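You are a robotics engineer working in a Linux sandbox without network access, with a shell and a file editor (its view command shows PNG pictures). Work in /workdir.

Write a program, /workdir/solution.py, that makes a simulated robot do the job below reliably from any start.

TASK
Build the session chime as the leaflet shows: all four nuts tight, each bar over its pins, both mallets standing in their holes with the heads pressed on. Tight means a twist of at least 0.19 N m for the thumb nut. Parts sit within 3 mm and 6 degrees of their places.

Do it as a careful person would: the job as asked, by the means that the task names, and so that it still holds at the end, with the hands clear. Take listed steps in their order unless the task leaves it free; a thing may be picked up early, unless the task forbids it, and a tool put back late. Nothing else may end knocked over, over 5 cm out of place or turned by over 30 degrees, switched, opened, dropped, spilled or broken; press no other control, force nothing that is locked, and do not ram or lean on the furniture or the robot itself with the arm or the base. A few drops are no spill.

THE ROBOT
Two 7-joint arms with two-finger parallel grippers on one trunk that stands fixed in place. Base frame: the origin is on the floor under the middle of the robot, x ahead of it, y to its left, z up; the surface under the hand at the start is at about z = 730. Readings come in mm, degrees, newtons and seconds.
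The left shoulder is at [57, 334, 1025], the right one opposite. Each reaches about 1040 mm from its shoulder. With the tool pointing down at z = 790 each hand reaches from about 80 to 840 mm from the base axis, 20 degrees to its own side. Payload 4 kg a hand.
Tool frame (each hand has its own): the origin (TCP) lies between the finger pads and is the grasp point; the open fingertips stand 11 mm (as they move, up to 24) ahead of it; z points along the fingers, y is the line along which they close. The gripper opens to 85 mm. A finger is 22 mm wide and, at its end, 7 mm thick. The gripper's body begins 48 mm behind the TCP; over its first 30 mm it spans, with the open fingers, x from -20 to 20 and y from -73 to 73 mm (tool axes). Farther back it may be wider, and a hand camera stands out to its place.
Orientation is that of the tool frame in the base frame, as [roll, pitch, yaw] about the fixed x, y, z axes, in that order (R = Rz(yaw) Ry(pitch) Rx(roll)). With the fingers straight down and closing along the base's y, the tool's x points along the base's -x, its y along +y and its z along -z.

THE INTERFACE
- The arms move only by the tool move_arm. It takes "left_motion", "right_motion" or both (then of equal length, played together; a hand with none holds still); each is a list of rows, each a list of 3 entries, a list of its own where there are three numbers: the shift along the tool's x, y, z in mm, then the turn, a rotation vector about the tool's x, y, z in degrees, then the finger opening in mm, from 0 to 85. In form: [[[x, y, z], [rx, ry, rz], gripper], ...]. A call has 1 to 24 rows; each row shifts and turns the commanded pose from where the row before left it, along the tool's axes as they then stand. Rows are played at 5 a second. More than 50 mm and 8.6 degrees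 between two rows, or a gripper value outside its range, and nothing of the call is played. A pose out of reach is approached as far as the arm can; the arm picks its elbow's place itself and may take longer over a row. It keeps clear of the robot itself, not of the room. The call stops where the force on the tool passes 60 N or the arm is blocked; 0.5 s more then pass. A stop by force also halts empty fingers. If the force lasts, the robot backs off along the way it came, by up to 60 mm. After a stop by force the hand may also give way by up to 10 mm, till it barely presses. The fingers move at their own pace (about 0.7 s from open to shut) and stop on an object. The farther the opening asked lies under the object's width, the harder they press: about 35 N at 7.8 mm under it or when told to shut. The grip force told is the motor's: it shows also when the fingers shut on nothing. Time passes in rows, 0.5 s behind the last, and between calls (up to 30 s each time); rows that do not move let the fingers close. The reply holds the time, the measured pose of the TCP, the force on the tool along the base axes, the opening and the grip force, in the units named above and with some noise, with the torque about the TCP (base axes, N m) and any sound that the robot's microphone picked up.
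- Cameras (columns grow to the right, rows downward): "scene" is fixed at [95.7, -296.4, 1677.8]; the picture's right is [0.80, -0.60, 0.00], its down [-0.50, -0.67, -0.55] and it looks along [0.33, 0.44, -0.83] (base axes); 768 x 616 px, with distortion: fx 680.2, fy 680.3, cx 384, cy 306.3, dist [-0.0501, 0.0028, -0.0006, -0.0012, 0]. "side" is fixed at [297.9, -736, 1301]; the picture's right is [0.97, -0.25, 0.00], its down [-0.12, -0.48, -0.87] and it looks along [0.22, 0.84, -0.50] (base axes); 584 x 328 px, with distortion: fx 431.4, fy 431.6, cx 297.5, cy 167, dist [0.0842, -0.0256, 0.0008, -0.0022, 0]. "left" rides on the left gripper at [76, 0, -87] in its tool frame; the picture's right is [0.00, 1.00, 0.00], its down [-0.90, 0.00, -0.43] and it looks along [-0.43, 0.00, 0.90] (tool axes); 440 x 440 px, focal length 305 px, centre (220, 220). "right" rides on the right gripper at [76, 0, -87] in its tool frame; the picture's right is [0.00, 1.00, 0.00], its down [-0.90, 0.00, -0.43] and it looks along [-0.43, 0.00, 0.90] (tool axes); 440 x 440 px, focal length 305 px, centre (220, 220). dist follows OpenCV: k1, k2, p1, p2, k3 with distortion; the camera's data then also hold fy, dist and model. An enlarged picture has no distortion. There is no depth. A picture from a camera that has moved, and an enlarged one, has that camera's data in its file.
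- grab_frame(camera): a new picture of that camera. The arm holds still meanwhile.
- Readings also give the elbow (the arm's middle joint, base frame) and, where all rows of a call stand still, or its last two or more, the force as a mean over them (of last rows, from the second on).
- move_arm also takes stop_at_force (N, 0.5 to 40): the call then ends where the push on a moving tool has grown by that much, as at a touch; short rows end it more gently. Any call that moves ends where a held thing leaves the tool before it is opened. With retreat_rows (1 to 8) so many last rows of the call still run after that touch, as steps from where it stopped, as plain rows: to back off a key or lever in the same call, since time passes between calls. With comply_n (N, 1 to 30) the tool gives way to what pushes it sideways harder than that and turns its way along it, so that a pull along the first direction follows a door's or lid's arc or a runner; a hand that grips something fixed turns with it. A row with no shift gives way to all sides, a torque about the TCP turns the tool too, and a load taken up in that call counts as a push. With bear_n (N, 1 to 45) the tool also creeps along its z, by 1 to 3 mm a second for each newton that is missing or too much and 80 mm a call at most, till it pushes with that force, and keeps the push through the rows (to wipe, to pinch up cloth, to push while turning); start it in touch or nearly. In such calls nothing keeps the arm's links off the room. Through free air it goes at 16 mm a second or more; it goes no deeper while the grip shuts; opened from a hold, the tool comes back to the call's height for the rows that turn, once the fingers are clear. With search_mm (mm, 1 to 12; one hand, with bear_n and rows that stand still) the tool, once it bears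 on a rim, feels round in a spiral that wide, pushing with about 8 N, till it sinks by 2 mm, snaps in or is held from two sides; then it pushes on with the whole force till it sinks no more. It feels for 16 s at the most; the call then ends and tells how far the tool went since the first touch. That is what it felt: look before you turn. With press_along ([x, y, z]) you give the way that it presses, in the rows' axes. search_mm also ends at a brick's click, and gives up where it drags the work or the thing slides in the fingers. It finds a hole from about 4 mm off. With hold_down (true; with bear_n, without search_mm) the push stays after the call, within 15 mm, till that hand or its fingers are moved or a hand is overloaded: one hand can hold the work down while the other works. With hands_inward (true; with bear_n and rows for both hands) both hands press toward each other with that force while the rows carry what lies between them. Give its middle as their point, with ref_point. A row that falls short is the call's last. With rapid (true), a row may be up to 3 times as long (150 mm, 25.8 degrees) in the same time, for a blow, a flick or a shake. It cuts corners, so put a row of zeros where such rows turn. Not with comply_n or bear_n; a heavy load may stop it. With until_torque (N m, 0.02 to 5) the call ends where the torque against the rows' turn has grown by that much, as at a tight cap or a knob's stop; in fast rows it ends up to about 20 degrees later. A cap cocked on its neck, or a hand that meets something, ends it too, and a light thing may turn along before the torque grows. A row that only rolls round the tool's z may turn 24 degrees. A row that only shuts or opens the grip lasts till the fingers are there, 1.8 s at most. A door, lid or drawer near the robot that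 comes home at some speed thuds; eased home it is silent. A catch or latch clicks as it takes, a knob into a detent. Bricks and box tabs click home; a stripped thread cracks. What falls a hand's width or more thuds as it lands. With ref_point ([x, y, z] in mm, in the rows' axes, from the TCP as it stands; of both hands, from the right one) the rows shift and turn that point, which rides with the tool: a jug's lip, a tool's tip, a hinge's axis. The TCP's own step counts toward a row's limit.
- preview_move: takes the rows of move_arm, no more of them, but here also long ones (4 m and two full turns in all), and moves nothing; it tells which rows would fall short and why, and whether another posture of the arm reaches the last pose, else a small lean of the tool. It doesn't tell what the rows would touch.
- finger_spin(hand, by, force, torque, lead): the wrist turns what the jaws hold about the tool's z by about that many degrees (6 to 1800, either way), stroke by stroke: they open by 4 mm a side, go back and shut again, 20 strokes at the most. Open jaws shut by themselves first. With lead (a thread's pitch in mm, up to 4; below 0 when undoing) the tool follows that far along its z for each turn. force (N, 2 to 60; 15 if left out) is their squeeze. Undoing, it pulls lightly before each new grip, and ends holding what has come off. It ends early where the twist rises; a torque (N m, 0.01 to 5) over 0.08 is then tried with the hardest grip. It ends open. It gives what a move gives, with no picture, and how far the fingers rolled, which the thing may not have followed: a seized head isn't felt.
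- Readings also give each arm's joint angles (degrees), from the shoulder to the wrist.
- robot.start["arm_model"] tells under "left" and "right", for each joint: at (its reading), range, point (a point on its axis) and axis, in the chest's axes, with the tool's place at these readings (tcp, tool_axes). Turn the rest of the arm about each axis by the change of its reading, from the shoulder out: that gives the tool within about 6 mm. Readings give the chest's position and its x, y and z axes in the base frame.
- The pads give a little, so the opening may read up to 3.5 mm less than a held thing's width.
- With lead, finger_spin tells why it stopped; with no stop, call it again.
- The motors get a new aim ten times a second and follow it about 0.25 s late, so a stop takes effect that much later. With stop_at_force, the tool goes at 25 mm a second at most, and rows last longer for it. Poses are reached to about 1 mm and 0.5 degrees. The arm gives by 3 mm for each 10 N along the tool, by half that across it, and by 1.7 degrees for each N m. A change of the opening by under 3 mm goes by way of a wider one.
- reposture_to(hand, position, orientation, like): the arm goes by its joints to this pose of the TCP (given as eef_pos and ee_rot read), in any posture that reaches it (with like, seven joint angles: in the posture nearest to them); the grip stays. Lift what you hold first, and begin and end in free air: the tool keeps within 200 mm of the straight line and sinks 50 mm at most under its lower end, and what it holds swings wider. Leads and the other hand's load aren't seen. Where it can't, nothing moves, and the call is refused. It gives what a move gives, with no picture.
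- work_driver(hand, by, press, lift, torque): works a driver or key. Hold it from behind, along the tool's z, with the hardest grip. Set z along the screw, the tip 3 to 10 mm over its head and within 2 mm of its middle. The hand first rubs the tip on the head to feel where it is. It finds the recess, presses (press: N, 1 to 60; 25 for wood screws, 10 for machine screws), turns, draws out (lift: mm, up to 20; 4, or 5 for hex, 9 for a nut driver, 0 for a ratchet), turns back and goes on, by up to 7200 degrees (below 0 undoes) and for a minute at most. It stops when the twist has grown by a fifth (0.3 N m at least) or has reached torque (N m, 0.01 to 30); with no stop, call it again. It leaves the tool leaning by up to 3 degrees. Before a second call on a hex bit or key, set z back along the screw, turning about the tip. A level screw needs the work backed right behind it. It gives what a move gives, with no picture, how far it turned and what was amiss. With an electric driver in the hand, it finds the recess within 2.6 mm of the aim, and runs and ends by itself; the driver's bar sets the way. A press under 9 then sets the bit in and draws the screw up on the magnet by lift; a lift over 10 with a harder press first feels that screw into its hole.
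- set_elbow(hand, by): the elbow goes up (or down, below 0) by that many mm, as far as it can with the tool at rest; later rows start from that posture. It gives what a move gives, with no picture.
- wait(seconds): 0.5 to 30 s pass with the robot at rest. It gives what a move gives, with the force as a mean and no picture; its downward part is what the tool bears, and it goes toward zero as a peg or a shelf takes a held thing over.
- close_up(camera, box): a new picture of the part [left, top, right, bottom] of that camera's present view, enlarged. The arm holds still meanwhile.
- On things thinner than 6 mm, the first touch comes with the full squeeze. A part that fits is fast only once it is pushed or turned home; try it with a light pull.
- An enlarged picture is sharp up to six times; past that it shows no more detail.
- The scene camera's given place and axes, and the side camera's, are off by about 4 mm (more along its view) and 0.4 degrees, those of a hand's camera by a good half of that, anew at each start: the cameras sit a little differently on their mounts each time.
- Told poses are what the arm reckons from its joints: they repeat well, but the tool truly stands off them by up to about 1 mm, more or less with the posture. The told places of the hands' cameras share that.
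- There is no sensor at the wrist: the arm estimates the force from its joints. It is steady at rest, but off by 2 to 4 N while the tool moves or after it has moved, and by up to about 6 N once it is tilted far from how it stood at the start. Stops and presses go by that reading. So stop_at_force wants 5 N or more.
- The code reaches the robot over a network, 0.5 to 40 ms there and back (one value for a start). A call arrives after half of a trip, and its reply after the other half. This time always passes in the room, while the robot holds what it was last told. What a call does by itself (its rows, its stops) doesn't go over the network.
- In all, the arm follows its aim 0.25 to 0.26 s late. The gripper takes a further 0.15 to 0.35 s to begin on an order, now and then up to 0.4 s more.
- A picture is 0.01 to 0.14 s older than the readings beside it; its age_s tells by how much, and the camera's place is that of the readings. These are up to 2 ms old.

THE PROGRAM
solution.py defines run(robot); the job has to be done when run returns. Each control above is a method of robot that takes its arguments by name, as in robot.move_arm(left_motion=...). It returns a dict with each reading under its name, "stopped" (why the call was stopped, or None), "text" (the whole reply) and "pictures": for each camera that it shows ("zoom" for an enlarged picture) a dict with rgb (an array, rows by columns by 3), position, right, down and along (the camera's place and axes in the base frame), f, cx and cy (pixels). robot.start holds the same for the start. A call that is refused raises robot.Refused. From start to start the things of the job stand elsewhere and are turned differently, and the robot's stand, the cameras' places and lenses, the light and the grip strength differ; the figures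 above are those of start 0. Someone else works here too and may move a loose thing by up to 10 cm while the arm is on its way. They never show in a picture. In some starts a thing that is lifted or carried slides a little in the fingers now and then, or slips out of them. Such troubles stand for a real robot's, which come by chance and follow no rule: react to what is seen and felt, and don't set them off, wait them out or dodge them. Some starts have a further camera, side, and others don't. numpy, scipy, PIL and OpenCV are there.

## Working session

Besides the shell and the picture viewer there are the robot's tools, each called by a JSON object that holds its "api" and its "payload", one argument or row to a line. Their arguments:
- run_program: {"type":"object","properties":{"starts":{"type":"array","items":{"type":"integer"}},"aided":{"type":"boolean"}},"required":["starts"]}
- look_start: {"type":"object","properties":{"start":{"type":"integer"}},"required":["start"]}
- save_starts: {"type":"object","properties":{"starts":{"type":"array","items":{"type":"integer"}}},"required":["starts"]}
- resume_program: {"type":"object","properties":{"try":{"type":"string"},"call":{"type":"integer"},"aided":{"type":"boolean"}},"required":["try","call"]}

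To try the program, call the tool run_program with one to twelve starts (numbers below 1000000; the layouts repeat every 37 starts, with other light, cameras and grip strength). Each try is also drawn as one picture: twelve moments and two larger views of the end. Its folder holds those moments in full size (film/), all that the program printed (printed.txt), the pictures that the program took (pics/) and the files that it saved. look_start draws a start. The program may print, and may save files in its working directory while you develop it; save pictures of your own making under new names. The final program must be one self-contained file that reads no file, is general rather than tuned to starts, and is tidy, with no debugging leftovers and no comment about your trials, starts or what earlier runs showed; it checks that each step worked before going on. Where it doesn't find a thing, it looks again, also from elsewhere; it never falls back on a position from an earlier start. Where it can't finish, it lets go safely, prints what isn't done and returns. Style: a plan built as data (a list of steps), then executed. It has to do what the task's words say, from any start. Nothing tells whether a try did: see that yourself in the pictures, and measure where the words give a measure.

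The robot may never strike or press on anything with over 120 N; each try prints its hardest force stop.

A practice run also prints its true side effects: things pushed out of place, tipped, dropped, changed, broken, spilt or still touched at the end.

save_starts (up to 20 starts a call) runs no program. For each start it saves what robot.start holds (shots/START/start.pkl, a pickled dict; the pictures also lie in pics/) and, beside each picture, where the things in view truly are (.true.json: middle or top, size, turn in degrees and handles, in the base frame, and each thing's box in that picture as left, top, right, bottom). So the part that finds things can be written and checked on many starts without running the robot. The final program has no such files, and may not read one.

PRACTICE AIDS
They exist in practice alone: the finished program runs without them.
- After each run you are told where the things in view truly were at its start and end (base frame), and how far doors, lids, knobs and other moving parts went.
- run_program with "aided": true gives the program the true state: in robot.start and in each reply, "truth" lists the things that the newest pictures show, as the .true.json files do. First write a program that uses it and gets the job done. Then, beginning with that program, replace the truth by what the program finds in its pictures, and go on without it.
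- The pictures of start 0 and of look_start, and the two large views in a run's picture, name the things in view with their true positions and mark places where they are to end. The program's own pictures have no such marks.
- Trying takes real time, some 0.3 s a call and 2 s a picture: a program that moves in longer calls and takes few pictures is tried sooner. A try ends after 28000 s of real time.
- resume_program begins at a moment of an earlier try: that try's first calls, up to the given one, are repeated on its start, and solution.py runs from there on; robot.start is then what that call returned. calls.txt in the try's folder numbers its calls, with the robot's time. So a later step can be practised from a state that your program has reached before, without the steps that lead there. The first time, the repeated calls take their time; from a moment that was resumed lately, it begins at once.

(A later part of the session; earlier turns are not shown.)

```bash
cd /workdir && cat src/d_find.py
```

```text
# ---------------------------------------------------------------- finding things

WORK_AREA = (180, 1100, -620, 700)
CELL = 2.0
OPPONENT = np.array([[1 / 3, 1 / 3, 1 / 3], [1, -1, 0], [0.5, 0.5, -1]], np.float32)


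def table_tone(view):
    points = corners(np.arange(220, 950, 8), np.arange(-520, 520, 8), (TABLE,))
    pixels = view.project(points)
    tones = sample(view.tone, pixels)[view.sees(pixels)]
    return np.median(tones if len(tones) > 50 else view.tone.reshape(-1, 3), axis=0)


class Chart:
    """A top view of one level, fused from several pictures; the ignored blocks look like table in it."""

    def __init__(self, views, area, level, ignored=NOTHING):
        x, y = np.meshgrid(np.arange(*area[:2], CELL), np.arange(*area[2:], CELL))
        self.points, self.origin = np.dstack([x, y, 0 * x + level]), vec(area[0], area[2])
        layers = []
        for view in views:
            pixels = view.project(self.points)
            colour = (sample(view.tone, pixels) - table_tone(view)) @ OPPONENT.T
            colour *= sample(view.free_of(ignored), pixels)[..., None]
            layers.append(np.where(view.sees(pixels)[..., None], colour, np.inf).astype(np.float32))
        layers = np.array(layers)
        layers.sort(axis=0)
        count = np.isfinite(layers).sum(0)
        middle = [np.take_along_axis(layers, np.maximum(count - k, 0)[None] // 2, 0)[0] for k in (0, 1)]
        self.seen = count[..., 0] > 0
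        self.colour = cv2.GaussianBlur(np.where(count > 0, (middle[0] + middle[1]) / 2, 0), (0, 0), 0.7)
        light, red, yellow = np.moveaxis(self.colour, -1, 0)
        busy = cv2.blur(np.abs(light - cv2.blur(light, (7, 7))), (5, 5))
        self.odd = (np.hypot(1.5 * red, yellow - 0.14 * light) > 0.17) | (light < -0.95) | (busy > 0.09)

    def bare_round(self, point, radius):
        """The share of bare table on a circle."""
        circle = apply(frame(point), ring(0, 0, 0, radius)[:, :3])
        return sample(np.float32(self.seen & ~self.odd), (circle[:, :2] - self.origin) / CELL).mean()

    def cover(self, mask, points, margin=0.0):
        """Marks the cells within the margin of the points' outline."""
        hull = cv2.convexHull(np.round((points[:, :2] - self.origin) / CELL).astype(np.int32))
        cv2.fillConvexPoly(mask, hull, 1)
        cv2.polylines(mask, [hull], True, 1, max(1, int(2 * margin / CELL)))

    def patches(self, test, length, width, yaws, sides, count):
        """Where an oblong that passes the colour test stands out against its sides: pairs of contrast and pose."""
        like, reach = np.float32(np.clip(test(self.colour), 0, 1)), np.hypot(length, width) // (2 * CELL) + 1
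        x, y = np.meshgrid(*[np.arange(-reach, reach + 1) * CELL] * 2)
        best, turn = np.zeros(like.shape, np.float32), np.zeros(like.shape)
        for yaw in yaws:
            c, s, _ = direction(yaw)
            inside = np.float32((abs(c * x + s * y) < length / 2) & (abs(c * y - s * x) < width / 2))
            mean = cv2.filter2D(like, -1, inside / inside.sum(), borderType=cv2.BORDER_CONSTANT)
            beside = [np.roll(mean, np.round(-1.25 * width / CELL * direction(yaw + side)[:2]).astype(int), (1, 0))
                      for side in sides]
            contrast = mean - np.max(beside, axis=0)
            turn[contrast > best] = yaw
            best = np.maximum(best, contrast)
        places = []
        while len(places) < count and best.max() > 0.04:
            cell = np.unravel_index(best.argmax(), best.shape)
            places.append((float(best[cell]), flat(*self.points[cell], turn[cell])))
            offset = np.abs(apply(inv(places[-1][1]), self.points))
            best[(offset[..., 0] < max(0.6 * length, 20)) & (offset[..., 1] < max(0.6 * width, 20))] = 0
        return places

    def proposals(self, kind, count):
        if kind.round:
            return self.patches(kind.colour, 0.8 * kind.width, 0.8 * kind.width, [0], range(0, 360, 45), count)
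        length, width, step = {RAIL: (248, 9, 2), BOX: (372, 123, 5)}.get(kind, (kind.length, kind.width, 7.5))
        return self.patches(kind.colour, length, width, np.arange(0, 180, step), (-90, 90), count)


def views_of(views, point, count=4):
    """The pictures that show the point largest."""
    showing = [view for view in views if view.sees(view.project(point[None]))[0]]
    return sorted(showing, key=lambda view: -view.scale(point))[:count]


def match(views, part, reach, step=1.0, hidden=()):
    """Fits a part whose height and tilt are known, within reach of its pose."""
    kind, standing = part.kind, part.kind.round and abs(part.pose[2, 2]) > 0.97
    level = flat(*part.middle, heading(part.pose[:, 0]))
    attitude = inv(level) @ part.pose
    turn = 0 if standing else min(np.degrees(2 * reach / max(kind.length, kind.height)), 15)
    level, share = fit(views, turned(kind.edges, attitude), level, (reach, reach, 0, 0, 0, turn), step,
                       (reach, reach, 0.25, 0, 0, turn), hidden)
    return level @ attitude, share


def resting_heights(kind):
    """The heights at which the top of such a part may be found."""
    raised = [STICK_FOOT] if kind is STICK else [0, RACK_HEIGHT] if kind in BARS else [0]
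    return [TABLE + kind.height + height for height in raised]


def find_box(views):
    """The box's pose; which end is which is left open."""
    fits = []
    for _, place in Chart(views, WORK_AREA, TABLE + BOX_HEIGHT).proposals(BOX, 2):
        for flip in (0, 180):
            near = views_of(views, place[:3, 3], 5)
            pose = sweep(near, box_edges, place @ flat(0, 0, 0, flip), (60, 28, 0, 0, 0, 8), 4)
            fits.append(match(near, Part(BOX, pose), 8, 2))
    return max(fits, key=lambda fit: fit[1], default=(None, 0))


def find_parts(views, area, wanted, taken):
    """Looks for as many parts of each kind as are wanted, except inside the blocks that are taken."""
    low = Chart(views, area, TABLE + 15)
    sightings = []
    for kind, count in wanted.items():
        chart = Chart(views, area, TABLE + STAND_HEIGHT + 4) if kind is STICK else low
        for contrast, place in chart.proposals(kind, count + (1 if kind in BARS else 12 if kind is STICK else 6)):
            near = views_of(views, place[:3, 3])
            stand = posed(flat(*place[:2, 3], TABLE), block((-20, 20), (-20, 20), (0, STAND_HEIGHT * (kind is STICK))))
            reach, step = (12, 2) if kind is RAIL else (6, 1.5)
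            fits = [match(near, Part(kind, flat(*place[:2, 3], top, heading(place[:, 0]))), reach, step, stand)
                    for top in resting_heights(kind)]
            pose, share = max(fits, key=lambda fit: fit[1])
            alone = 0.6 + 0.4 * low.bare_round(pose[:3, 3], 29) if kind in (NUT, HEAD) else 1
            sightings.append((share * alone * contrast ** 0.3, Part(kind, pose)))
    parts = []
    for merit, part in sorted(sightings, key=lambda sighting: -sighting[0]):
        others = np.vstack([taken] + [other.solid for other in parts])
        missing = wanted[part.kind] - sum(other.kind is part.kind for other in parts)
        if merit > 0.3 and missing and gap(posed(part.pose, block((-4, 4), (-4, 4), (-20, 20))), others) > 0:
            parts.append(part)
            part.merit = merit  # dev
    find_parts.all = sightings  # dev
    return parts, low


def glimpses(views, area, kind, ignored):
    """Places, the likeliest first, where a part may lie outside the ignored blocks."""
    places = []
    for level in TABLE + vec(8, 24, 42, 58):
        chart = Chart(views, area, level, ignored)
        places += chart.proposals(kind, 6 if kind.round else 2)
        if kind is STICK:
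            places += chart.patches(black, 70, 10, np.arange(0, 180, 10), (-90, 90), 4)
        if kind is RAIL:
            places += chart.patches(beech, 320, 14, np.arange(0, 180, 2), (-90, 90), 2)
    chosen = []
    for contrast, place in sorted(places, key=lambda pair: -pair[0]):
        apart = [np.abs((inv(place) @ other)[:3, 3]) for other in chosen]
        if on_bench(place[:3, 3]) and not any(x < 12 + kind.length / 6 and y < 12 and z < 20 for x, y, z in apart):
            chosen.append(place)
    return chosen


def on_bench(point):
    return point[0] > 215 and abs(point[1]) < HAND_ROOM - 70


def attitudes(kind):
    """The ways in which a fallen part may lie, as poses round the middle of what was glimpsed; and the spans to search."""
    middle = frame((0, 0, kind.height * (0.75 if kind is STICK else 0.5)))
    if kind is STICK:
        turns, spans = [(0, 0), *itertools.product((45, 60, 75, 90, 105, 120), (0, 180))], (14, 6, 14, 0, 7, 7)
    elif kind.round:
        turns, spans = [(0, 0), (180, 0), *itertools.product((45, 90), range(0, 360, 20))], (6, 6, 12, 0, 0, 0)
    elif kind is RAIL:
        turns, spans = itertools.product((0, -7, 7), (0, -35, 35, -90, 90, -120, 120)), (18, 6, 12, 0, 3.5, 2)
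    else:
        turns, spans = itertools.product((0, -14, 14, -28, 28), (0, -30, 30, -60, 60, 90)), (12, 6, 12, 0, 7, 5)
    if kind.round:
        return [frame(R=rot((0, 0, yaw)) @ rot((0, tilt, 0))) @ middle for tilt, yaw in turns], spans
    return [frame(R=rot((0, pitch, 0)) @ rot((roll, 0, 0))) @ middle for pitch, roll in turns], spans


# The blocks of all that is known to be on the table, and those of the kit's parts among them.
Things = namedtuple("Things", "solids parts")


def locate(views, kind, place, things):
    """The part as it lies, any way up, near the place; and the share of its edges found."""
    (poses, spans), starts = attitudes(kind), []
    step = 2 if kind in (NUT, HEAD) else 3
    for attitude in poses:
        model = turned(kind.edges, attitude)
        level = sweep(views, model, place, spans, step, things.solids)
        starts.append((refine(views, model, level, (5, 5, 5, 15, 15, 15), 1.5 * step, things.solids, rounds=3), attitude))
    poses = [level @ attitude for (level, _), attitude in sorted(starts, key=lambda start: -start[0][1])[:4]]
    if kind is RAIL:
        poses = [pose @ frame((pins * PIN_PITCH, 0, 0)) for pose in poses[:3] for pins in range(-2, 3)]
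    return max((trace_part(views, kind, pose, things) for pose in poses), key=lambda fit: fit[1])


def trace_part(views, kind, pose, things):
    """Fits a fallen part in all its freedoms; its share is that in the two pictures that show it best."""
    pose, _ = refine(views, kind.edges, pose, (3, 3, 3, 8, 8, 0 if kind.round else 3), 2.5, things.solids)
    part = Part(kind, pose, strayed=True)
    if kind in (NUT, HEAD) and abs(pose[2, 2]) > 0.985:
        pose = frame(part.middle, rot((0, 0 if pose[2, 2] > 0 else 180, 0))) @ frame((0, 0, kind.height / 2))
    part.pose, _ = refine(views, kind.edges, pose, (2, 2, 2, 0, 0, 0), 1.5, things.solids)
    shares = [refine([view], kind.edges, part.pose, (0.3, 0.3, 0.3, 0, 0, 0), 1.5, things.solids, rounds=3)[1]
              * (ivory(view, part) if kind is HEAD else 1) for view in views]
    return part, sum(sorted(shares)[-2:]) / 2 * plausible(part, things)


def ivory(view, part):
    """How well the part's hue in the picture fits that of a head."""
    pixels = view.project((apply(part.pose, part.kind.hull) + part.middle) / 2)
    _, *hue = (np.median(sample(view.tone, pixels), axis=0) - view.arm.table_tone) @ OPPONENT.T
    return np.clip(1.6 - math.dist(hue, (-0.09, -0.14)) / 0.13, 0, 1)


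def plausible(part, things):
    """1 if the part rests on something and does not stick in it, else less."""
    core = part.solid[:1]
    core[:, 3:6] *= 0.3
    if gap(part.solid, np.vstack([things.solids, TABLE_TOP])) > 5 or part.heights.min() < TABLE - 5 or gap(core, things.parts) < -1:
        return 0.0
    return 1.0 if gap(core, things.solids) > -1 else 0.75


def face_up(views, bar):
    """The bar's pose with its top on the face that bears the letters."""
    evidence, end = 0.0, bar.kind.length / 2
    for view, side in itertools.product(views, (1, -1)):
        facing = side * unit(view.camera[:3, 3] - bar.middle) @ bar.pose[:3, 2]
        letters = [corners(sign * (end - np.arange(5, 17)), np.arange(-4, 5), (min(side, 0) * BAR_HEIGHT,)) for sign in (1, -1)]
        pixels = [view.project(apply(bar.pose, points)) for points in letters]
        spreads = [sample(view.tone, spot).std(0).max() for spot in pixels if view.sees(spot).all()]
        if spreads and facing > 0.1:
            log("letters", side, "%.2f" % facing, np.round(spreads, 2))
            evidence += side * facing ** 2 * min(np.mean(spreads) - 0.1, 0.1)
    return bar.pose if evidence >= 0 else bar.pose @ frame((0, 0, -BAR_HEIGHT), rot((180, 0, 0)))


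def find_leaflet(views, chart):
    half, fits = LEAFLET_WIDTH / 2, []
    for _, place in chart.patches(paper, LEAFLET_WIDTH, 40, range(81, 100, 3), [90], 7):
        guess = flat(*apply(place, (0, 20, 0))[:2], TABLE + 4, heading(place[:, 0]) - 90)
        pose = sweep(views, leaflet_edges, guess, (25, 35, 0, 0, 0, 3), 3)
        fits.append(refine(views, leaflet_edges, pose, (5, 5, 1, 0, 0, 2), 4))
    pose, share = max(fits, key=lambda fit: fit[1], default=(None, 0))
    if share < 0.5:
        return NOTHING
    board = block((0, 5), (-half, half), (0, LEAFLET_HEIGHT))
    foot = block((0, 200), (-half, half), (-4, 6))
    return np.vstack([posed(pose @ frame(R=rot((0, LEAFLET_LEAN, 0))), board), posed(pose, foot)])


def find_clutter(views, chart, known):
    """Blocks round whatever is neither table nor known, and the points of bare table."""
    odd = chart.odd & chart.seen
    explained = np.zeros(odd.shape, np.uint8)
    for points in block_corners(known):
        tall = points[:, 2].max() > TABLE + 200
        seen = [view.on_level(view.project(points), chart.points[0, 0, 2]) for view in views] if tall else []
        for outline_points in [points] + [np.clip(shadow, -3000, 3000) for shadow in seen]:
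            chart.cover(explained, outline_points, 16)
    clutter = ndimage.binary_closing(odd, np.ones((3, 3))) & (explained == 0) & (chart.points[..., 0] > 290)
    clutter = ndimage.binary_opening(clutter, np.ones((8, 8)))
    labels, count = ndimage.label(clutter)
    large = np.bincount(labels.ravel()) * CELL ** 2 > 110 ** 2
    blocks, tile = [NOTHING], 16
    for i, k in itertools.product(range(0, odd.shape[0], tile), range(0, odd.shape[1], tile)):
        here = labels[i:i + tile, k:k + tile]
        if here.any():
            points = chart.points[i:i + tile, k:k + tile][here > 0]
            low, high = points.min(0) - 3, points.max(0) + 3
            blocks.append(block((low[0], high[0]), (low[1], high[1]), (TABLE, TABLE + (330 if large[here.max()] else 105))))
    free = chart.seen & ~ndimage.binary_opening(odd & (explained == 0), np.ones((5, 5)))
    return np.vstack(blocks), chart.points[ndimage.distance_transform_edt(np.pad(free, 1))[1:-1, 1:-1] * CELL > 45]
```

```bash
cd /workdir && cat src/b_vision.py
```

```text
# ---------------------------------------------------------------- pictures

# Lightness, and two axes of hue that count more than it does.
CONTRASTS = np.float32([[0.333, 0.333, 0.333], [0.816, -0.816, 0], [0.471, 0.471, -0.943]])


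class View:
    """One picture of a hand's camera, with what is needed to measure in it."""

    def __init__(self, picture, arm):
        self.picture, self.rgb, self.arm = picture, picture["rgb"], arm
        self.f, self.centre = picture["f"], vec(picture["cx"], picture["cy"]) - 0.5
        self.tool = frame(arm.position, camera_frame(picture)[:3, :3] @ arm.told_mount[:3, :3].T)
        self.told, self.opening = self.tool @ arm.told_mount, arm.width
        self.tone = np.log(self.rgb.astype(np.float32) + 14)
        self.slopes = {}
        self.masks = {}

    @property
    def camera(self):
        return self.told @ self.arm.mount_error

    def project(self, points, camera=None):
        seen = apply(inv(self.camera if camera is None else camera), points)
        return self.centre + self.f * seen[..., :2] / np.maximum(seen[..., 2:], 5)

    def rays(self, pixels):
        flat_rays = (np.asarray(pixels, float) - self.centre) / self.f
        return np.concatenate([flat_rays, np.ones_like(flat_rays[..., :1])], -1) @ self.camera[:3, :3].T

    def on_level(self, pixels, z):
        rays, eye = self.rays(pixels), self.camera[:3, 3]
        return eye + rays * (z - eye[2]) / np.minimum(rays[..., 2:], -1e-3)

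    def scale(self, point):
        """Pixels to a millimetre at that point."""
        return self.f / max(apply(inv(self.camera), point)[2], 20)

    def clear(self):
        """Where the picture is not covered by the hand's own fingers."""
        if "hand" not in self.masks:
            mask = np.ones(self.rgb.shape[:2], np.uint8)
            for solid in finger_solids(self.opening):
                self.blank(mask, apply(self.tool, solid))
            mask[:2], mask[-2:], mask[:, :2], mask[:, -2:] = 0, 0, 0, 0
            self.masks["hand"] = mask
        return self.masks["hand"]

    def free_of(self, blocks):
        """Where the picture shows none of the blocks."""
        mask = np.ones(self.rgb.shape[:2], np.uint8)
        for points in block_corners(blocks, 1.5):
            self.blank(mask, points)
        return mask

    def blank(self, mask, points):
        hull = cv2.convexHull(np.clip(self.project(points), -9000, 9000).astype(np.int32))
        cv2.fillConvexPoly(mask, hull, 0)

    def sees(self, pixels):
        return sample(self.clear(), pixels, cv2.INTER_NEAREST) > 0

    def edge_strength(self, pixels, normals, signs, blur):
        """How sharply the colour steps across each pixel along its normal.

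        Where signs is 1, only a step to a lighter tone counts.
        """
        blur = round(blur, 1)
        if blur not in self.slopes:
            smooth = cv2.GaussianBlur(self.tone @ CONTRASTS.T, (0, 0), blur)
            self.slopes[blur] = [cv2.Sobel(smooth, cv2.CV_32F, *order, scale=0.32 * np.hypot(blur, 0.9))
                                 for order in ((1, 0), (0, 1))]
        gx, gy = (sample(slope, pixels) for slope in self.slopes[blur])
        nx, ny = normals[..., :1], normals[..., 1:]
        across, along = gx * nx + gy * ny, gy * nx - gx * ny
        size = lambda g: np.sqrt(np.einsum("...k,...k->...", g, g))
        strength = np.maximum(size(across) - 0.7 * size(along), 0)
        return strength * ((signs == 0) | (across[..., 0] > 0))


def sample(image, pixels, way=cv2.INTER_LINEAR):
    pixels = np.asarray(pixels, np.float32)
    shape, count = pixels.shape[:-1], pixels.size // 2
    grid = np.zeros((count // 1024 + 1, 1024, 2), np.float32)
    grid.reshape(-1, 2)[:count] = pixels.reshape(-1, 2)
    values = cv2.remap(image, grid, None, way, borderMode=cv2.BORDER_CONSTANT)
    return values.reshape(-1, *image.shape[2:])[:count].reshape(shape + image.shape[2:])


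def finger_solids(opening):
    """Convex pieces, a little oversize, that enclose the gripper as its camera sees it."""
    tip, half = fingertip(opening), opening / 2
    solids = [corners((-22, 22), (-45, 45), (-70, -44))]
    for side in (-1, 1):
        y = lambda *values: [side * (half + v) for v in values]
        solids.append(corners((-12, 12), y(-1, 8), (tip + 1.5, tip - 40)))
        solids.append(corners((-9, 9), y(0, 16), (tip - 6, tip - 45)))
        solids.append(np.vstack([corners((-15, 15), y(0, 27), (tip - 37, tip - 58)),
                                 corners((-21, 21), (side * 8, side * 75), (-50, -70))]))
    return solids


# ---------------------------------------------------------------- edge models
# A model is a function of the eye's place in the part's frame. It returns the part's visible
# edges, one row for each sample: point, direction across the edge, sign and weight.

def edge_rows(points, across, sign, weight):
    rows = np.empty((len(points), 8))
    rows[:, :3], rows[:, 3:6], rows[:, 6], rows[:, 7] = points, across, sign, weight
    return rows


def line(a, b, sign=0, weight=1.0, gap=4.0):
    a, b = np.asarray(a, float), np.asarray(b, float)
    count = max(2, int(np.linalg.norm(b - a) / gap))
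    return edge_rows(a + np.outer((np.arange(count) + 0.5) / count, b - a), unit(b - a), sign, weight)


def ring(x, y, z, radius, sign=0, weight=1.0, count=20):
    """A level circle; with sign 1 it is darker inside, with -1 lighter."""
    t = (np.arange(count) + 0.5) * 2 * np.pi / count
    out = np.column_stack([np.cos(t), np.sin(t), 0 * t])
    return edge_rows(vec(x, y, z) + radius * out, np.cross(UP, out) * (sign or 1), abs(sign), weight)


def near_half(rows, eye):
    centre = rows[:, :3].mean(0)
    out = rows[:, :3] - centre
    return rows[((eye - rows[:, :3]) * out).sum(1) > 0.25 * np.linalg.norm(out[0]) * np.linalg.norm((eye - centre)[:2])]


def flanks(x, y, z0, z1, radius, eye, sign=0, weight=1.0, gap=2.0):
    """The two outline edges of an upright cylinder."""
    toward = (eye - (x, y, 0))[:2]
    distance = np.linalg.norm(toward)
    if distance < 3 * radius:
        return np.empty((0, 8))
    rows = []
    for side in (-1, 1):
        foot = vec(x, y, 0) + radius * direction(heading(toward) + side * np.degrees(np.arccos(radius / distance)))
        ends = (foot + z0 * UP, foot + z1 * UP)[::side]
        rows.append(line(*ends, sign, weight, gap))
    return np.vstack(rows)


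def outline(x0, x1, y0, y1, z, sign=0, weight=1.0, gap=4.0):
    points = [(x0, y0, z), (x1, y0, z), (x1, y1, z), (x0, y1, z)]
    return np.vstack([line(points[i], points[(i + 1) % 4], sign, weight, gap / (1 + i % 2)) for i in range(4)])


def skirt(x0, x1, y0, y1, z, eye, weight=0.5, gap=4.0):
    """The lower edges of those sides of a block that face the eye."""
    rows = outline(x0, x1, y0, y1, z, 0, weight, gap)
    out, sight = np.cross(rows[:, 3:6], UP), unit(eye - rows[:, :3])
    return rows[(out * sight).sum(1) > 0.12]


def slab(length, width, height, eye, weight=1.0):
    """The visible edges of a block; those round its top count most, unless it is seen from the side."""
    def from_above(y, depth):
        return lambda eye: np.vstack([outline(-length / 2, length / 2, -y, y, 0, weight=weight),
                                      skirt(-length / 2, length / 2, -y, y, -depth, eye, 0.3)])
    if eye[2] > 0.45 * abs(eye[1]):
        return from_above(width / 2, height)(eye)
    side = math.copysign(1, eye[1])
    return turned(from_above(height / 2, width), frame((0, side * width / 2, -height / 2), rot((-90 * side, 0, 0))))(eye)


def lathed(drums, rings):
    """The model of a turned part. drums: radius, bottom, top and the weight of the flanks."""
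    rings, (radii, bottoms, tops, _) = np.vstack(rings), np.array(drums, float).T

    def edges(eye):
        rows = np.vstack([rings] + [flanks(0, 0, low + 1, high - 1, radius, eye, 0, weight, max(1.5, (high - low) / 20))
                                    for radius, low, high, weight in drums])
        way = rows[:, None, :3] + unit(eye - rows[:, None, :3]) * vec(1.5, 3, 6, 9, 13, 18)[:, None]
        radius, z = np.hypot(way[..., :1], way[..., 1:2]), way[..., 2:]
        return rows[~((radius < radii - 0.2) & (z > bottoms) & (z < tops)).any((1, 2))]
    return edges


def barrel(profile, bore):
    """The model of a convex turned part with a bore underneath. profile: radius, height and the weight of the crease there."""
    radii, heights, _ = np.array(profile, float).T
    normals = unit(np.column_stack([-np.diff(np.pad(heights, 1, "edge")), np.diff(np.pad(radii, 1))]))

    def edges(eye):
        rows = [ring(0, 0, heights[-1], bore, 1)] if unit(eye)[2] < -0.3 else []
        for i, (radius, z, crease) in enumerate(profile):
            circle = ring(0, 0, z, radius, count=36)
            out, sight = circle[:, :3] * (1, 1, 0) / radius, eye - circle[:, :3]
            above, below = [((radial * out + axial * UP) * sight).sum(1) > 0 for radial, axial in normals[i:i + 2]]
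            circle[:, 7] = np.where(above != below, max(crease, 0.6), crease * above)
            rows.append(circle[circle[:, 7] > 0])
            radial, axial = normals[i]
            grazing = (radius * radial - axial * (eye[2] - z)) / (radial * math.hypot(*eye[:2]) + 1e-9)
            for side in (-1, 1) if i and abs(grazing) < 0.9 else ():
                out = direction(heading(eye) + side * math.degrees(math.acos(grazing)))
                weight = 0.8 * math.hypot(*unit(eye)[:2])
                rows.append(line(radii[i - 1] * out + heights[i - 1] * UP, radius * out + z * UP, 0, weight, 1.5))
        return np.vstack(rows)
    return edges


def turned(model, pose):
    """The model as seen from the frame in which it has that pose."""
    def edges(eye):
        rows = model(apply(inv(pose), eye)).copy()
        rows[:, :3], rows[:, 3:6] = apply(pose, rows[:, :3]), rows[:, 3:6] @ pose[:3, :3].T
        return rows
    return edges


# ---------------------------------------------------------------- fitting

def nudged(pose, change):
    return pose @ frame(change[:3], rot(change[3:]))


def visible_edges(view, model, pose, hidden=()):
    """The model's samples in the picture: rows, pixels and the normals there."""
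    rows = model(apply(inv(pose), view.camera[:3, 3]))
    points = apply(pose, rows[:, :3])
    pixels = view.project(points)
    tangents = unit(view.project(points + 0.2 * rows[:, 3:6] @ pose[:3, :3].T) - pixels)
    keep = view.sees(pixels) & (apply(inv(view.camera), points)[:, 2] > 20)
    if len(hidden) and keep.any():
        keep[keep] = ~shaded(points[keep], view.camera[:3, 3], hidden)
    return rows[keep], pixels[keep], np.column_stack([-tangents[keep, 1], tangents[keep, 0]])


def saturate(strength):
    return strength ** 2 / (strength ** 2 + 0.09 ** 2)


def pixel_motion(view, pose, points):
    """How the points' pixels move with each of the pose's six freedoms."""
    base = view.project(apply(pose, points))
    return np.stack([(view.project(apply(nudged(pose, 0.01 * e), points)) - base) / 0.01 for e in np.eye(6)], -1)


def sweep(views, model, pose, spans, step, hidden=()):
    """The best pose on a grid of shifts and turns; spans gives the reach of each freedom."""
    levers = np.sqrt((model(vec(0, 0, 1000))[:, :3] ** 2 @ (1 - np.eye(3))).max(0))
    steps = np.r_[step, step, step, np.degrees(step / levers)]
    grid = np.array(list(itertools.product(*[np.arange(-round(span / s), round(span / s) + 1) * s
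                                             for span, s in zip(spans, steps)])))
    total = np.zeros(len(grid))
    for view in views:
        rows, pixels, normals = visible_edges(view, model, pose, hidden)
        if len(rows) < 4:
            continue
        some = slice(None, None, max(1, min(len(rows) * len(grid) // 400000, len(rows) // 45)))
        rows, pixels, normals = rows[some], pixels[some], normals[some]
        motion = np.float32(pixel_motion(view, pose, rows[:, :3]).reshape(-1, 6).T)
        blur = np.clip(0.45 * step * view.scale(pose[:3, 3]), 0.8, 4)
        for first in range(0, len(grid), 2000):
            moved = np.float32(pixels) + (np.float32(grid[first:first + 2000]) @ motion).reshape(-1, len(rows), 2)
            strength = view.edge_strength(moved, np.float32(normals), rows[:, 6], blur)
            total[first:first + 2000] += saturate(strength) @ rows[:, 7] * some.step
    return nudged(pose, grid[np.argmax(total)])


def edge_offsets(view, rows, pixels, normals, reach):
    """How far along its normal the picture's edge lies from each sample, and how clear it is."""
    steps = np.arange(-np.ceil(2 * reach) - 1, np.ceil(2 * reach) + 2) / 2
    tangents = np.column_stack([normals[:, 1], -normals[:, 0]])
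    spots = pixels[:, None] + steps[:, None] * normals[:, None]
    profile = sum(view.edge_strength(spots + k * tangents[:, None], normals[:, None], rows[:, 6:7], 0.9)
                  for k in (-1, 0, 1)) / 3
    left, middle, right = profile[:, :-2], profile[:, 1:-1], profile[:, 2:]
    merit = np.sqrt(middle) * (middle >= left) * (middle > right) * np.exp(-(steps[1:-1] / reach) ** 2)
    best = (np.arange(len(rows)), merit.argmax(1))
    bend = np.minimum(left[best] - 2 * middle[best] + right[best], -1e-9)
    offsets = steps[1:-1][best[1]] + np.clip(0.25 * (left[best] - right[best]) / bend, -0.3, 0.3)
    return offsets, saturate(middle[best]) * (merit[best] > 0)


def refine(views, model, pose, loose, reach=1.5, hidden=(), start=None, rounds=6):
    """Moves the pose, from the start if one is given, till the model's edges lie on those in the pictures.

    loose tells how far each freedom may plausibly be off. Returns the pose and the share
    of the visible edges that were found where the model has them.
    """
    loose, share = np.maximum(np.asarray(loose, float), 1e-4), 0.0
    lead = np.eye(4) if start is None else inv(pose) @ start
    change = np.r_[lead[:3, 3], rotvec(lead[:3, :3])]
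    for width in reach * vec(1, 1, 0.6, 0.4, 0.3, 0.3)[::6 // rounds]:
        H, g = np.diag(loose ** -2), -change * loose ** -2
        found = count = 0.0
        for view in views:
            now = nudged(pose, change)
            rows, pixels, normals = visible_edges(view, model, now, hidden)
            if len(rows) < 4:
                continue
            span = max(1.6, width * view.scale(now[:3, 3]))
            offsets, clarity = edge_offsets(view, rows, pixels, normals, span)
            J = np.einsum("nak,na->nk", pixel_motion(view, now, rows[:, :3]), normals)
            weights = rows[:, 7] * clarity / (1 + (offsets / (0.5 * span)) ** 2)
            H, g = H + (J.T * weights) @ J, g + (J.T * weights) @ offsets
            found += (rows[:, 7] * clarity * (np.abs(offsets) < 0.7 * span)).sum()
            count += rows[:, 7].sum()
        change += np.linalg.solve(H, g)
        share = found / max(count, 25)
    return nudged(pose, change), share


def fit(views, model, pose, spans, step, loose, hidden=()):
    return refine(views, model, pose, loose, 1.5 * step, hidden, sweep(views, model, pose, spans, step, hidden))
```

```bash
cd /workdir && cat src/dev.py src/x_right.py src/x_fast.py src/x_drop.py; cat dg.py; cat t18.py; cat t39.py; cat ed.py
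```

```text
import pickle, time as _time
_LOG=open('log.txt','w'); _T0=_time.time(); _N=[0]; _EL=[0,0]
def log(*a):
    print(*a,file=_LOG,flush=True)
def note(*a):
    log('NOTE',*a); print(f'#{_N[0]}',' '.join(map(str,a))[:90])
def show(T): return np.round(T[:3,3],1).tolist(),np.round(rotvec(T[:3,:3]),1).tolist()
def trace_way(goals,margin): log('  way',*((len(goals),'z %.0f margin %.0f'%(goals[0][2,3],margin)) if goals else ['NONE']))
def extra(t): return [l for l in t.split('\n') if not l.startswith(('time_s','left_','right_','chest','right joints','left joints'))]
def trace(arm,what):
    y,t=yaw_and_tilt(arm.pose[:3,:3]); _EL[0]=max(_EL[0],arm.elbow[1]); _EL[1]=min(_EL[1],arm.elbow[1])
    heard=extra(arm.text) if not arm.stopped else [l for l in arm.text.split('\n') if l.startswith('heard')]
    log(f'  #{_N[0]} {arm.name[0]}',np.round(arm.position,1).tolist(),'yaw %.1f tilt %.1f'%(y,np.linalg.norm(t)),'F',arm.force.tolist(),'w',arm.width,'el',np.round(arm.elbow).astype(int).tolist(),'j',np.round(arm.joints).astype(int).tolist(),'tw %.0f'%arm.twist(arm.pose),what or '',(arm.stopped or '')[:90],*heard)
class Counted:
    def __init__(s,r):
        s._r=r; s.start=r.start; s.Refused=r.Refused
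        if 'truth' in r.start: pickle.dump(r.start['truth'],open('truth.pkl','wb'))
    def __getattr__(s,n):
        f=getattr(s._r,n)
        def g(**k):
            _N[0]+=1
            r=f(**k); s.last=r
            return r
        return g
def dump(view,tag,extra=None):
    pickle.dump(dict(pic=view.picture,tool=view.tool,width=view.opening,hand=view.arm.name,mount=view.arm.told_mount,err=view.arm.mount_error,extra=extra),open(f'v{_N[0]:04d}_{tag}.pkl','wb'))
def finish(b):
    print('fitted',len(b.fitted),'real %.0f s'%(_time.time()-_T0),'cpu %.0f'%_time.process_time(),'elbows %.0f %.0f'%tuple(_EL),'rss',__import__('resource').getrusage(0).ru_maxrss//1000)
def dump_state(b):
    pickle.dump(dict(box=b.box.pose,loose=[(p.kind.name,p.pose) for p in b.loose],fixtures=np.vstack([b.leaflet,b.fixtures]),clutter=b.clutter,bare=b.bare[::7].astype('f4')),open('state.pkl','wb'))
def dump_locate(views,kind,place,hidden):
    pickle.dump(dict(n=len(views),kind=kind.name,place=place,hidden=hidden),open(f'l{_N[0]:04d}.pkl','wb'))

import random, copy
def note(*a): log('NOTE',*a)
def only(name):
    f=getattr(Builder,name)
    def g(self,*a):
        fr=[p for p in self.loose if getattr(p,'frozen',0)];ks=[p.kind for p in fr]
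        for p in fr: p.kind=copy.copy(p.kind)
        try: return f(self,*a)
        finally:
            for p,k in zip(fr,ks): p.kind=k
    setattr(Builder,name,g)
for n in ('choose_grip','pull_nearer','restock'): only(n)
class Ready(Exception): pass
def _place(self,step): raise Ready
Builder.place=_place
TRIES=7
def ready(b,step):
    try: return b.carry_out(step)
    except Ready: return True
def drop(b,step,rnd):
    L=b.load;arm=L.arm;goal=apply(b.box.pose,step.seat[:3,3])
    for _ in range(200):
        p=L.pose[:3,3];p=p+rnd.random()**2*(goal-p)+vec(rnd.gauss(0,25),rnd.gauss(0,25),0)
        tilt=rnd.choice(TILT)*direction(rnd.uniform(0,360))
        yaw=yaw_and_tilt(arm.pose[:3,:3])[0]+rnd.uniform(-30,30)
        t=frame((*p[:2],TABLE+rnd.uniform(75,110)+L.kind.height),tool_rotation(yaw,tilt))
        if p[0]>340 and within_range(arm,t) and gap(posed(t,np.vstack([hand_solid(45),posed(L.held,L.kind.solid)])),np.vstack([b.obstacles(arm),TABLE_TOP]))>16: break
    else: t=shifted(arm.aim,40*UP)
    try: b.travel(arm,t)
    except Trouble as e: note('drop travel',e)
    arm.opening=arm.width+14;arm.play([arm.aim]*3)
    log("DROP",L.kind.name,show(L.pose)[0],'tilt %.0f'%Part(L.kind,L.pose).tilt)
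    b.missing.append((step.kind,L.pose[:3,3]));b.load=None
def run(robot):
    robot = Counted(robot)
    b = Builder(robot)
    rnd=random.Random(int(b.arms[0].position.sum()*10)+SEED)
    b.get_ready(); out=[]
    plan=make_plan(b.box.pose)
    for name,count in JOBS:
        step=rnd.choice([s for s in plan if name in s.kind.name and 'pink' not in s.kind.name])
        for p in b.loose: p.frozen=0
        log("STEP",step.title)
        ok=ready(b,step)
        for p in b.loose: p.frozen=1
        for i in range(count):
            if not ok: break
            drop(b,step,rnd);ok=ready(b,step)
            log("RESULT",name,ok);out.append(name[0]+'+-'[not ok])
        b.missing=[]
        try:
            if b.load: b.set_down(step) if step.kind is not STICK else b.put_back()
        except Trouble as e:
            note(e)
            if b.load: break
        b.missing=[]
    print(*out)
    b.withdraw()
    finish(b)
SEED=1
TILT=(0,25,45)
JOBS=[('nut',4),('bar',2),('head',2),('rail',2),('bar',1),('stick',1)]

_full = Builder.tighten
_DONE=[0]
def _short(self, arm):
    if not _DONE[0]:
        _DONE[0]=1
        _full(self, arm)
        return
    arm.call("finger_spin", by=120, force=20, torque=NUT_TORQUE, lead=NUT_PITCH)
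    arm.opening = arm.width
Builder.tighten = _short
_seated=Builder.seated
def _s(self,title,views):
    kind,seat=self.fitted[title]
    if kind is NUT and title[-1]!='1' and seat[2,3]<28: self.fitted[title]=kind,shifted(seat,5.7*UP)
    return _seated(self,title,views)
Builder.seated=_s
TRIES=6
def run(robot):
    robot = Counted(robot)
    builder = Builder(robot)
    builder.get_ready()
    for step in make_plan(builder.box.pose):
        if not builder.carry_out(step):
            note("not done:", step.title)
            builder.missing = []
            if step.kind in (RAIL,) or builder.load: break
    builder.withdraw()
    finish(builder)

import random
def _short(self, arm):
    arm.call("finger_spin", by=120, force=20, torque=NUT_TORQUE, lead=NUT_PITCH)
Builder.tighten = _short
_seated=Builder.seated
def _s(self,title,views):
    kind,seat=self.fitted[title]
    if kind is NUT and seat[2,3]<28: self.fitted[title]=kind,shifted(seat,5.7*UP)
    return _seated(self,title,views)
Builder.seated=_s
TRIES=7
PEND=[None]
_come=Arm.come_to
def _c(self,poses):
    if PEND[0] is not None and PEND[0][0].load and len(poses)>8:
        b,fr=PEND[0]; PEND[0]=None
        k=int(fr*(len(poses)-2))+1
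        if k>20: self.play(poses[:k-8]); poses=poses[k-8:]; k=8
        rows=self.rows(poses[:k+3])
        for r in rows[k-1:]: r[2]=self.width+14
        self.send("move_arm",**{f"{self.name}_motion":rows}); self.aim=self.pose.copy(); self.grip(0)
        log("DROP",b.load.kind.name,show(inv(b.box.pose)@b.load.pose)[0])
        raise Trouble("dropped")
    _come(self,poses)
Arm.come_to=_c
def note(*a): log('NOTE',*a)
P={'rail':0.3,'nut':0.5,'stick':0.5,'head':0.6}
def run(robot):
    robot = Counted(robot)
    b = Builder(robot)
    rnd=random.Random(int(b.arms[0].position.sum()*10)+SEED)
    b.get_ready(); out=[]
    for step in make_plan(b.box.pose):
        drop=rnd.random()<P.get(step.kind.name,0.3); fr=rnd.random()
        PEND[0]=(b,fr) if drop else None
        log("STEP",step.title)
        if not b.carry_out(step):
            out.append(step.title); log("FAILED",step.title)
            b.missing = []
            try: b.put_back()
            except Trouble as e: log("NOTE",e)
            if step.kind in (RAIL,) or b.load: break
    print(out)
    b.withdraw()
    finish(b)
SEED=1
import sys,re
def dg(run,which=None,w=150):
    n=0;tr=[];cur=None
    for l in open(f'runs/{run}/log.txt'):
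        m=re.match(r'\s+#(\d+) ',l)
        if m: n=int(m.group(1));continue
        if l.startswith('DROP'): cur=[];tr.append(cur)
        if cur is None: continue
        k=l.split()[0];l=l.strip()
        rd=lambda s:re.sub(r'(-?\d+)\.\d\b',r'\1',s).replace(', ',',')
        if k=='DROP': cur.append(f'#{n} '+rd(l))
        elif k=='LOCATE': cur.append(f'#{n} LOC '+re.search(r'\d\.\d\d',l).group()+' '+re.sub(r'\s+',' ',rd(l[l.index('middle')+7:])))
        elif k=='GRIP': cur.append('GRIP '+('l ' if ' left (' in l else 'r ')+re.sub(r' skew 0| shy 0.0| off 0| roll 0| of \d+','',l[l.index('cost'):]))
        elif k in('sight','held'): cur.append(l[0]+l.split()[1])
        elif k=='SET': cur.append(f'#{n} SET '+rd(l[9:l.index('],')+1])+l[l.index('])')+2:])
        elif k=='PULL': cur.append(f'#{n} PULL')
        elif k=='NOTE': cur.append(f'#{n} !'+l.split(': ',1)[-1][:48])
        elif k=='RESULT': cur.append(l);cur=None
    return tr
if __name__=='__main__':
    for s in sys.argv[2].split(','):
        for i,t in enumerate(dg(f'{sys.argv[1]}_start{s}')):
            if len(sys.argv)>3 and not re.search(sys.argv[3],t[-1]): continue
            out=[]
            for x in t:
                y=re.sub(r'^#\d+ ','',x)
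                if out and y==re.sub(r'^#\d+ ','',out[-1]): continue
                out.append(x)
            print(s,i,' | '.join(out)[:int(sys.argv[4]) if len(sys.argv)>4 else 900])
import sys,time,pickle,glob,types,os
os.chdir('/tmp'); sys.path.insert(0,'/workdir')
from mont import mont
src=''.join(open(f).read() for f in sorted(glob.glob('/workdir/src/[a-w]_*.py'))+['/workdir/src/dev.py'])
exec(compile(src,'lib','exec'),globals())
def log(*a): 
    if a[0] in os.environ.get('L','').split(','): print('  ',*a)
def fake(run):
    s=int(run.split('start')[1])
    R=types.SimpleNamespace(start=pickle.load(open(f'/workdir/shots/{s}/start.pkl','rb')))
    b=Builder(R);arms={a.name:a for a in b.arms}
    fs=sorted(glob.glob(f'/workdir/runs/{run}/v*.pkl'))
    b.views=[]
    for f in fs:
        d=pickle.load(open(f,'rb'));a=arms[d['hand']];a.mount_error=d['err']
        if 'survey' in f:
            a.pose=d['tool'];a.width=d['width'];b.views.append(View(d['pic'],a))
    for a in b.arms: a.pose=a.aim=a.ready
    return b
if __name__=='__main__':
  from t15 import TR
  for run in sys.argv[1:]:
    b=fake(run);s=int(run.split('start')[1]);t=time.time()
    pose,sh=find_box(b.views)
    if s in TR and abs(wrap(heading(pose[:,0])-TR[s][2]))>90: pose=pose@flat(0,0,0,180)
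    b.box=Part(BOX,pose);b.take_stock()
    print(run,'box %.2f'%sh,len(b.loose),'min merit %.2f'%min(p.merit for p in b.loose),len(b.clutter),'%.0fs'%(time.time()-t))
    for step in make_plan(pose):
        t=time.time()
        try:
            g=b.choose_grip(step);print('      direct' if b.goal_for(Load(g.arm,step.kind,g.held),step)[0] is not None else '      DETOUR','%.1fs'%(time.time()-t))
            b.loose.remove(g.part)
        except Trouble as e: print('   !!',step.title,e,[show(p.pose)[0] for p in b.loose if p.kind is step.kind],'%.1fs'%(time.time()-t))
        b.fitted[step.title]=step.kind,step.seat
from t36 import *
import t18
S=pickle.load(open('/workdir/v/susp.pkl','rb'))
for i,(run,k) in enumerate(CASES):
    if i in (7,8,18,23) or sys.argv[1:] and str(i) not in sys.argv[1:]: continue
    b,vs,kind,pt,n=scene(run,k);p=Part(kind,S[i],True)
    b.loose=[q for q in b.loose if q.kind is not kind]+[p]
    step=[s for s in make_plan(b.box.pose) if s.kind is kind and s.title not in b.fitted][0]
    L=[];t18.log=lambda *a:L.append(a);t=time.time()
    if kind in BARS: p.pose=face_up(vs,p);L.clear()
    g=b.choose_grip(step)
    print(i,kind.name,'t%.0f'%p.tilt,p.middle.round(),L[0][2][0]+' '+L[0][-1] if g else 'NO GRIP','side' if g and g.kind is not kind else '','%.0fs'%(time.time()-t))
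    if not g:
        def stop(*a): raise KeyError
        b.travel=stop;L.clear();t=time.time()
        try: b.pull_nearer(kind)
        except KeyError: print('   ',*L[0][2:],'%.0fs'%(time.time()-t))
        except Trouble as e: print('   ',e)
def sub(p,a,b):
    p='/workdir/src/'+p;s=open(p).read();assert s.count(a)==1,(p,a,s.count(a));open(p,'w').write(s.replace(a,b))
def cut(p,a,b,new):
    p='/workdir/src/'+p;s=open(p).read();i=s.index(a);k=s.index(b,i);open(p,'w').write(s[:i]+new+s[k:])
```

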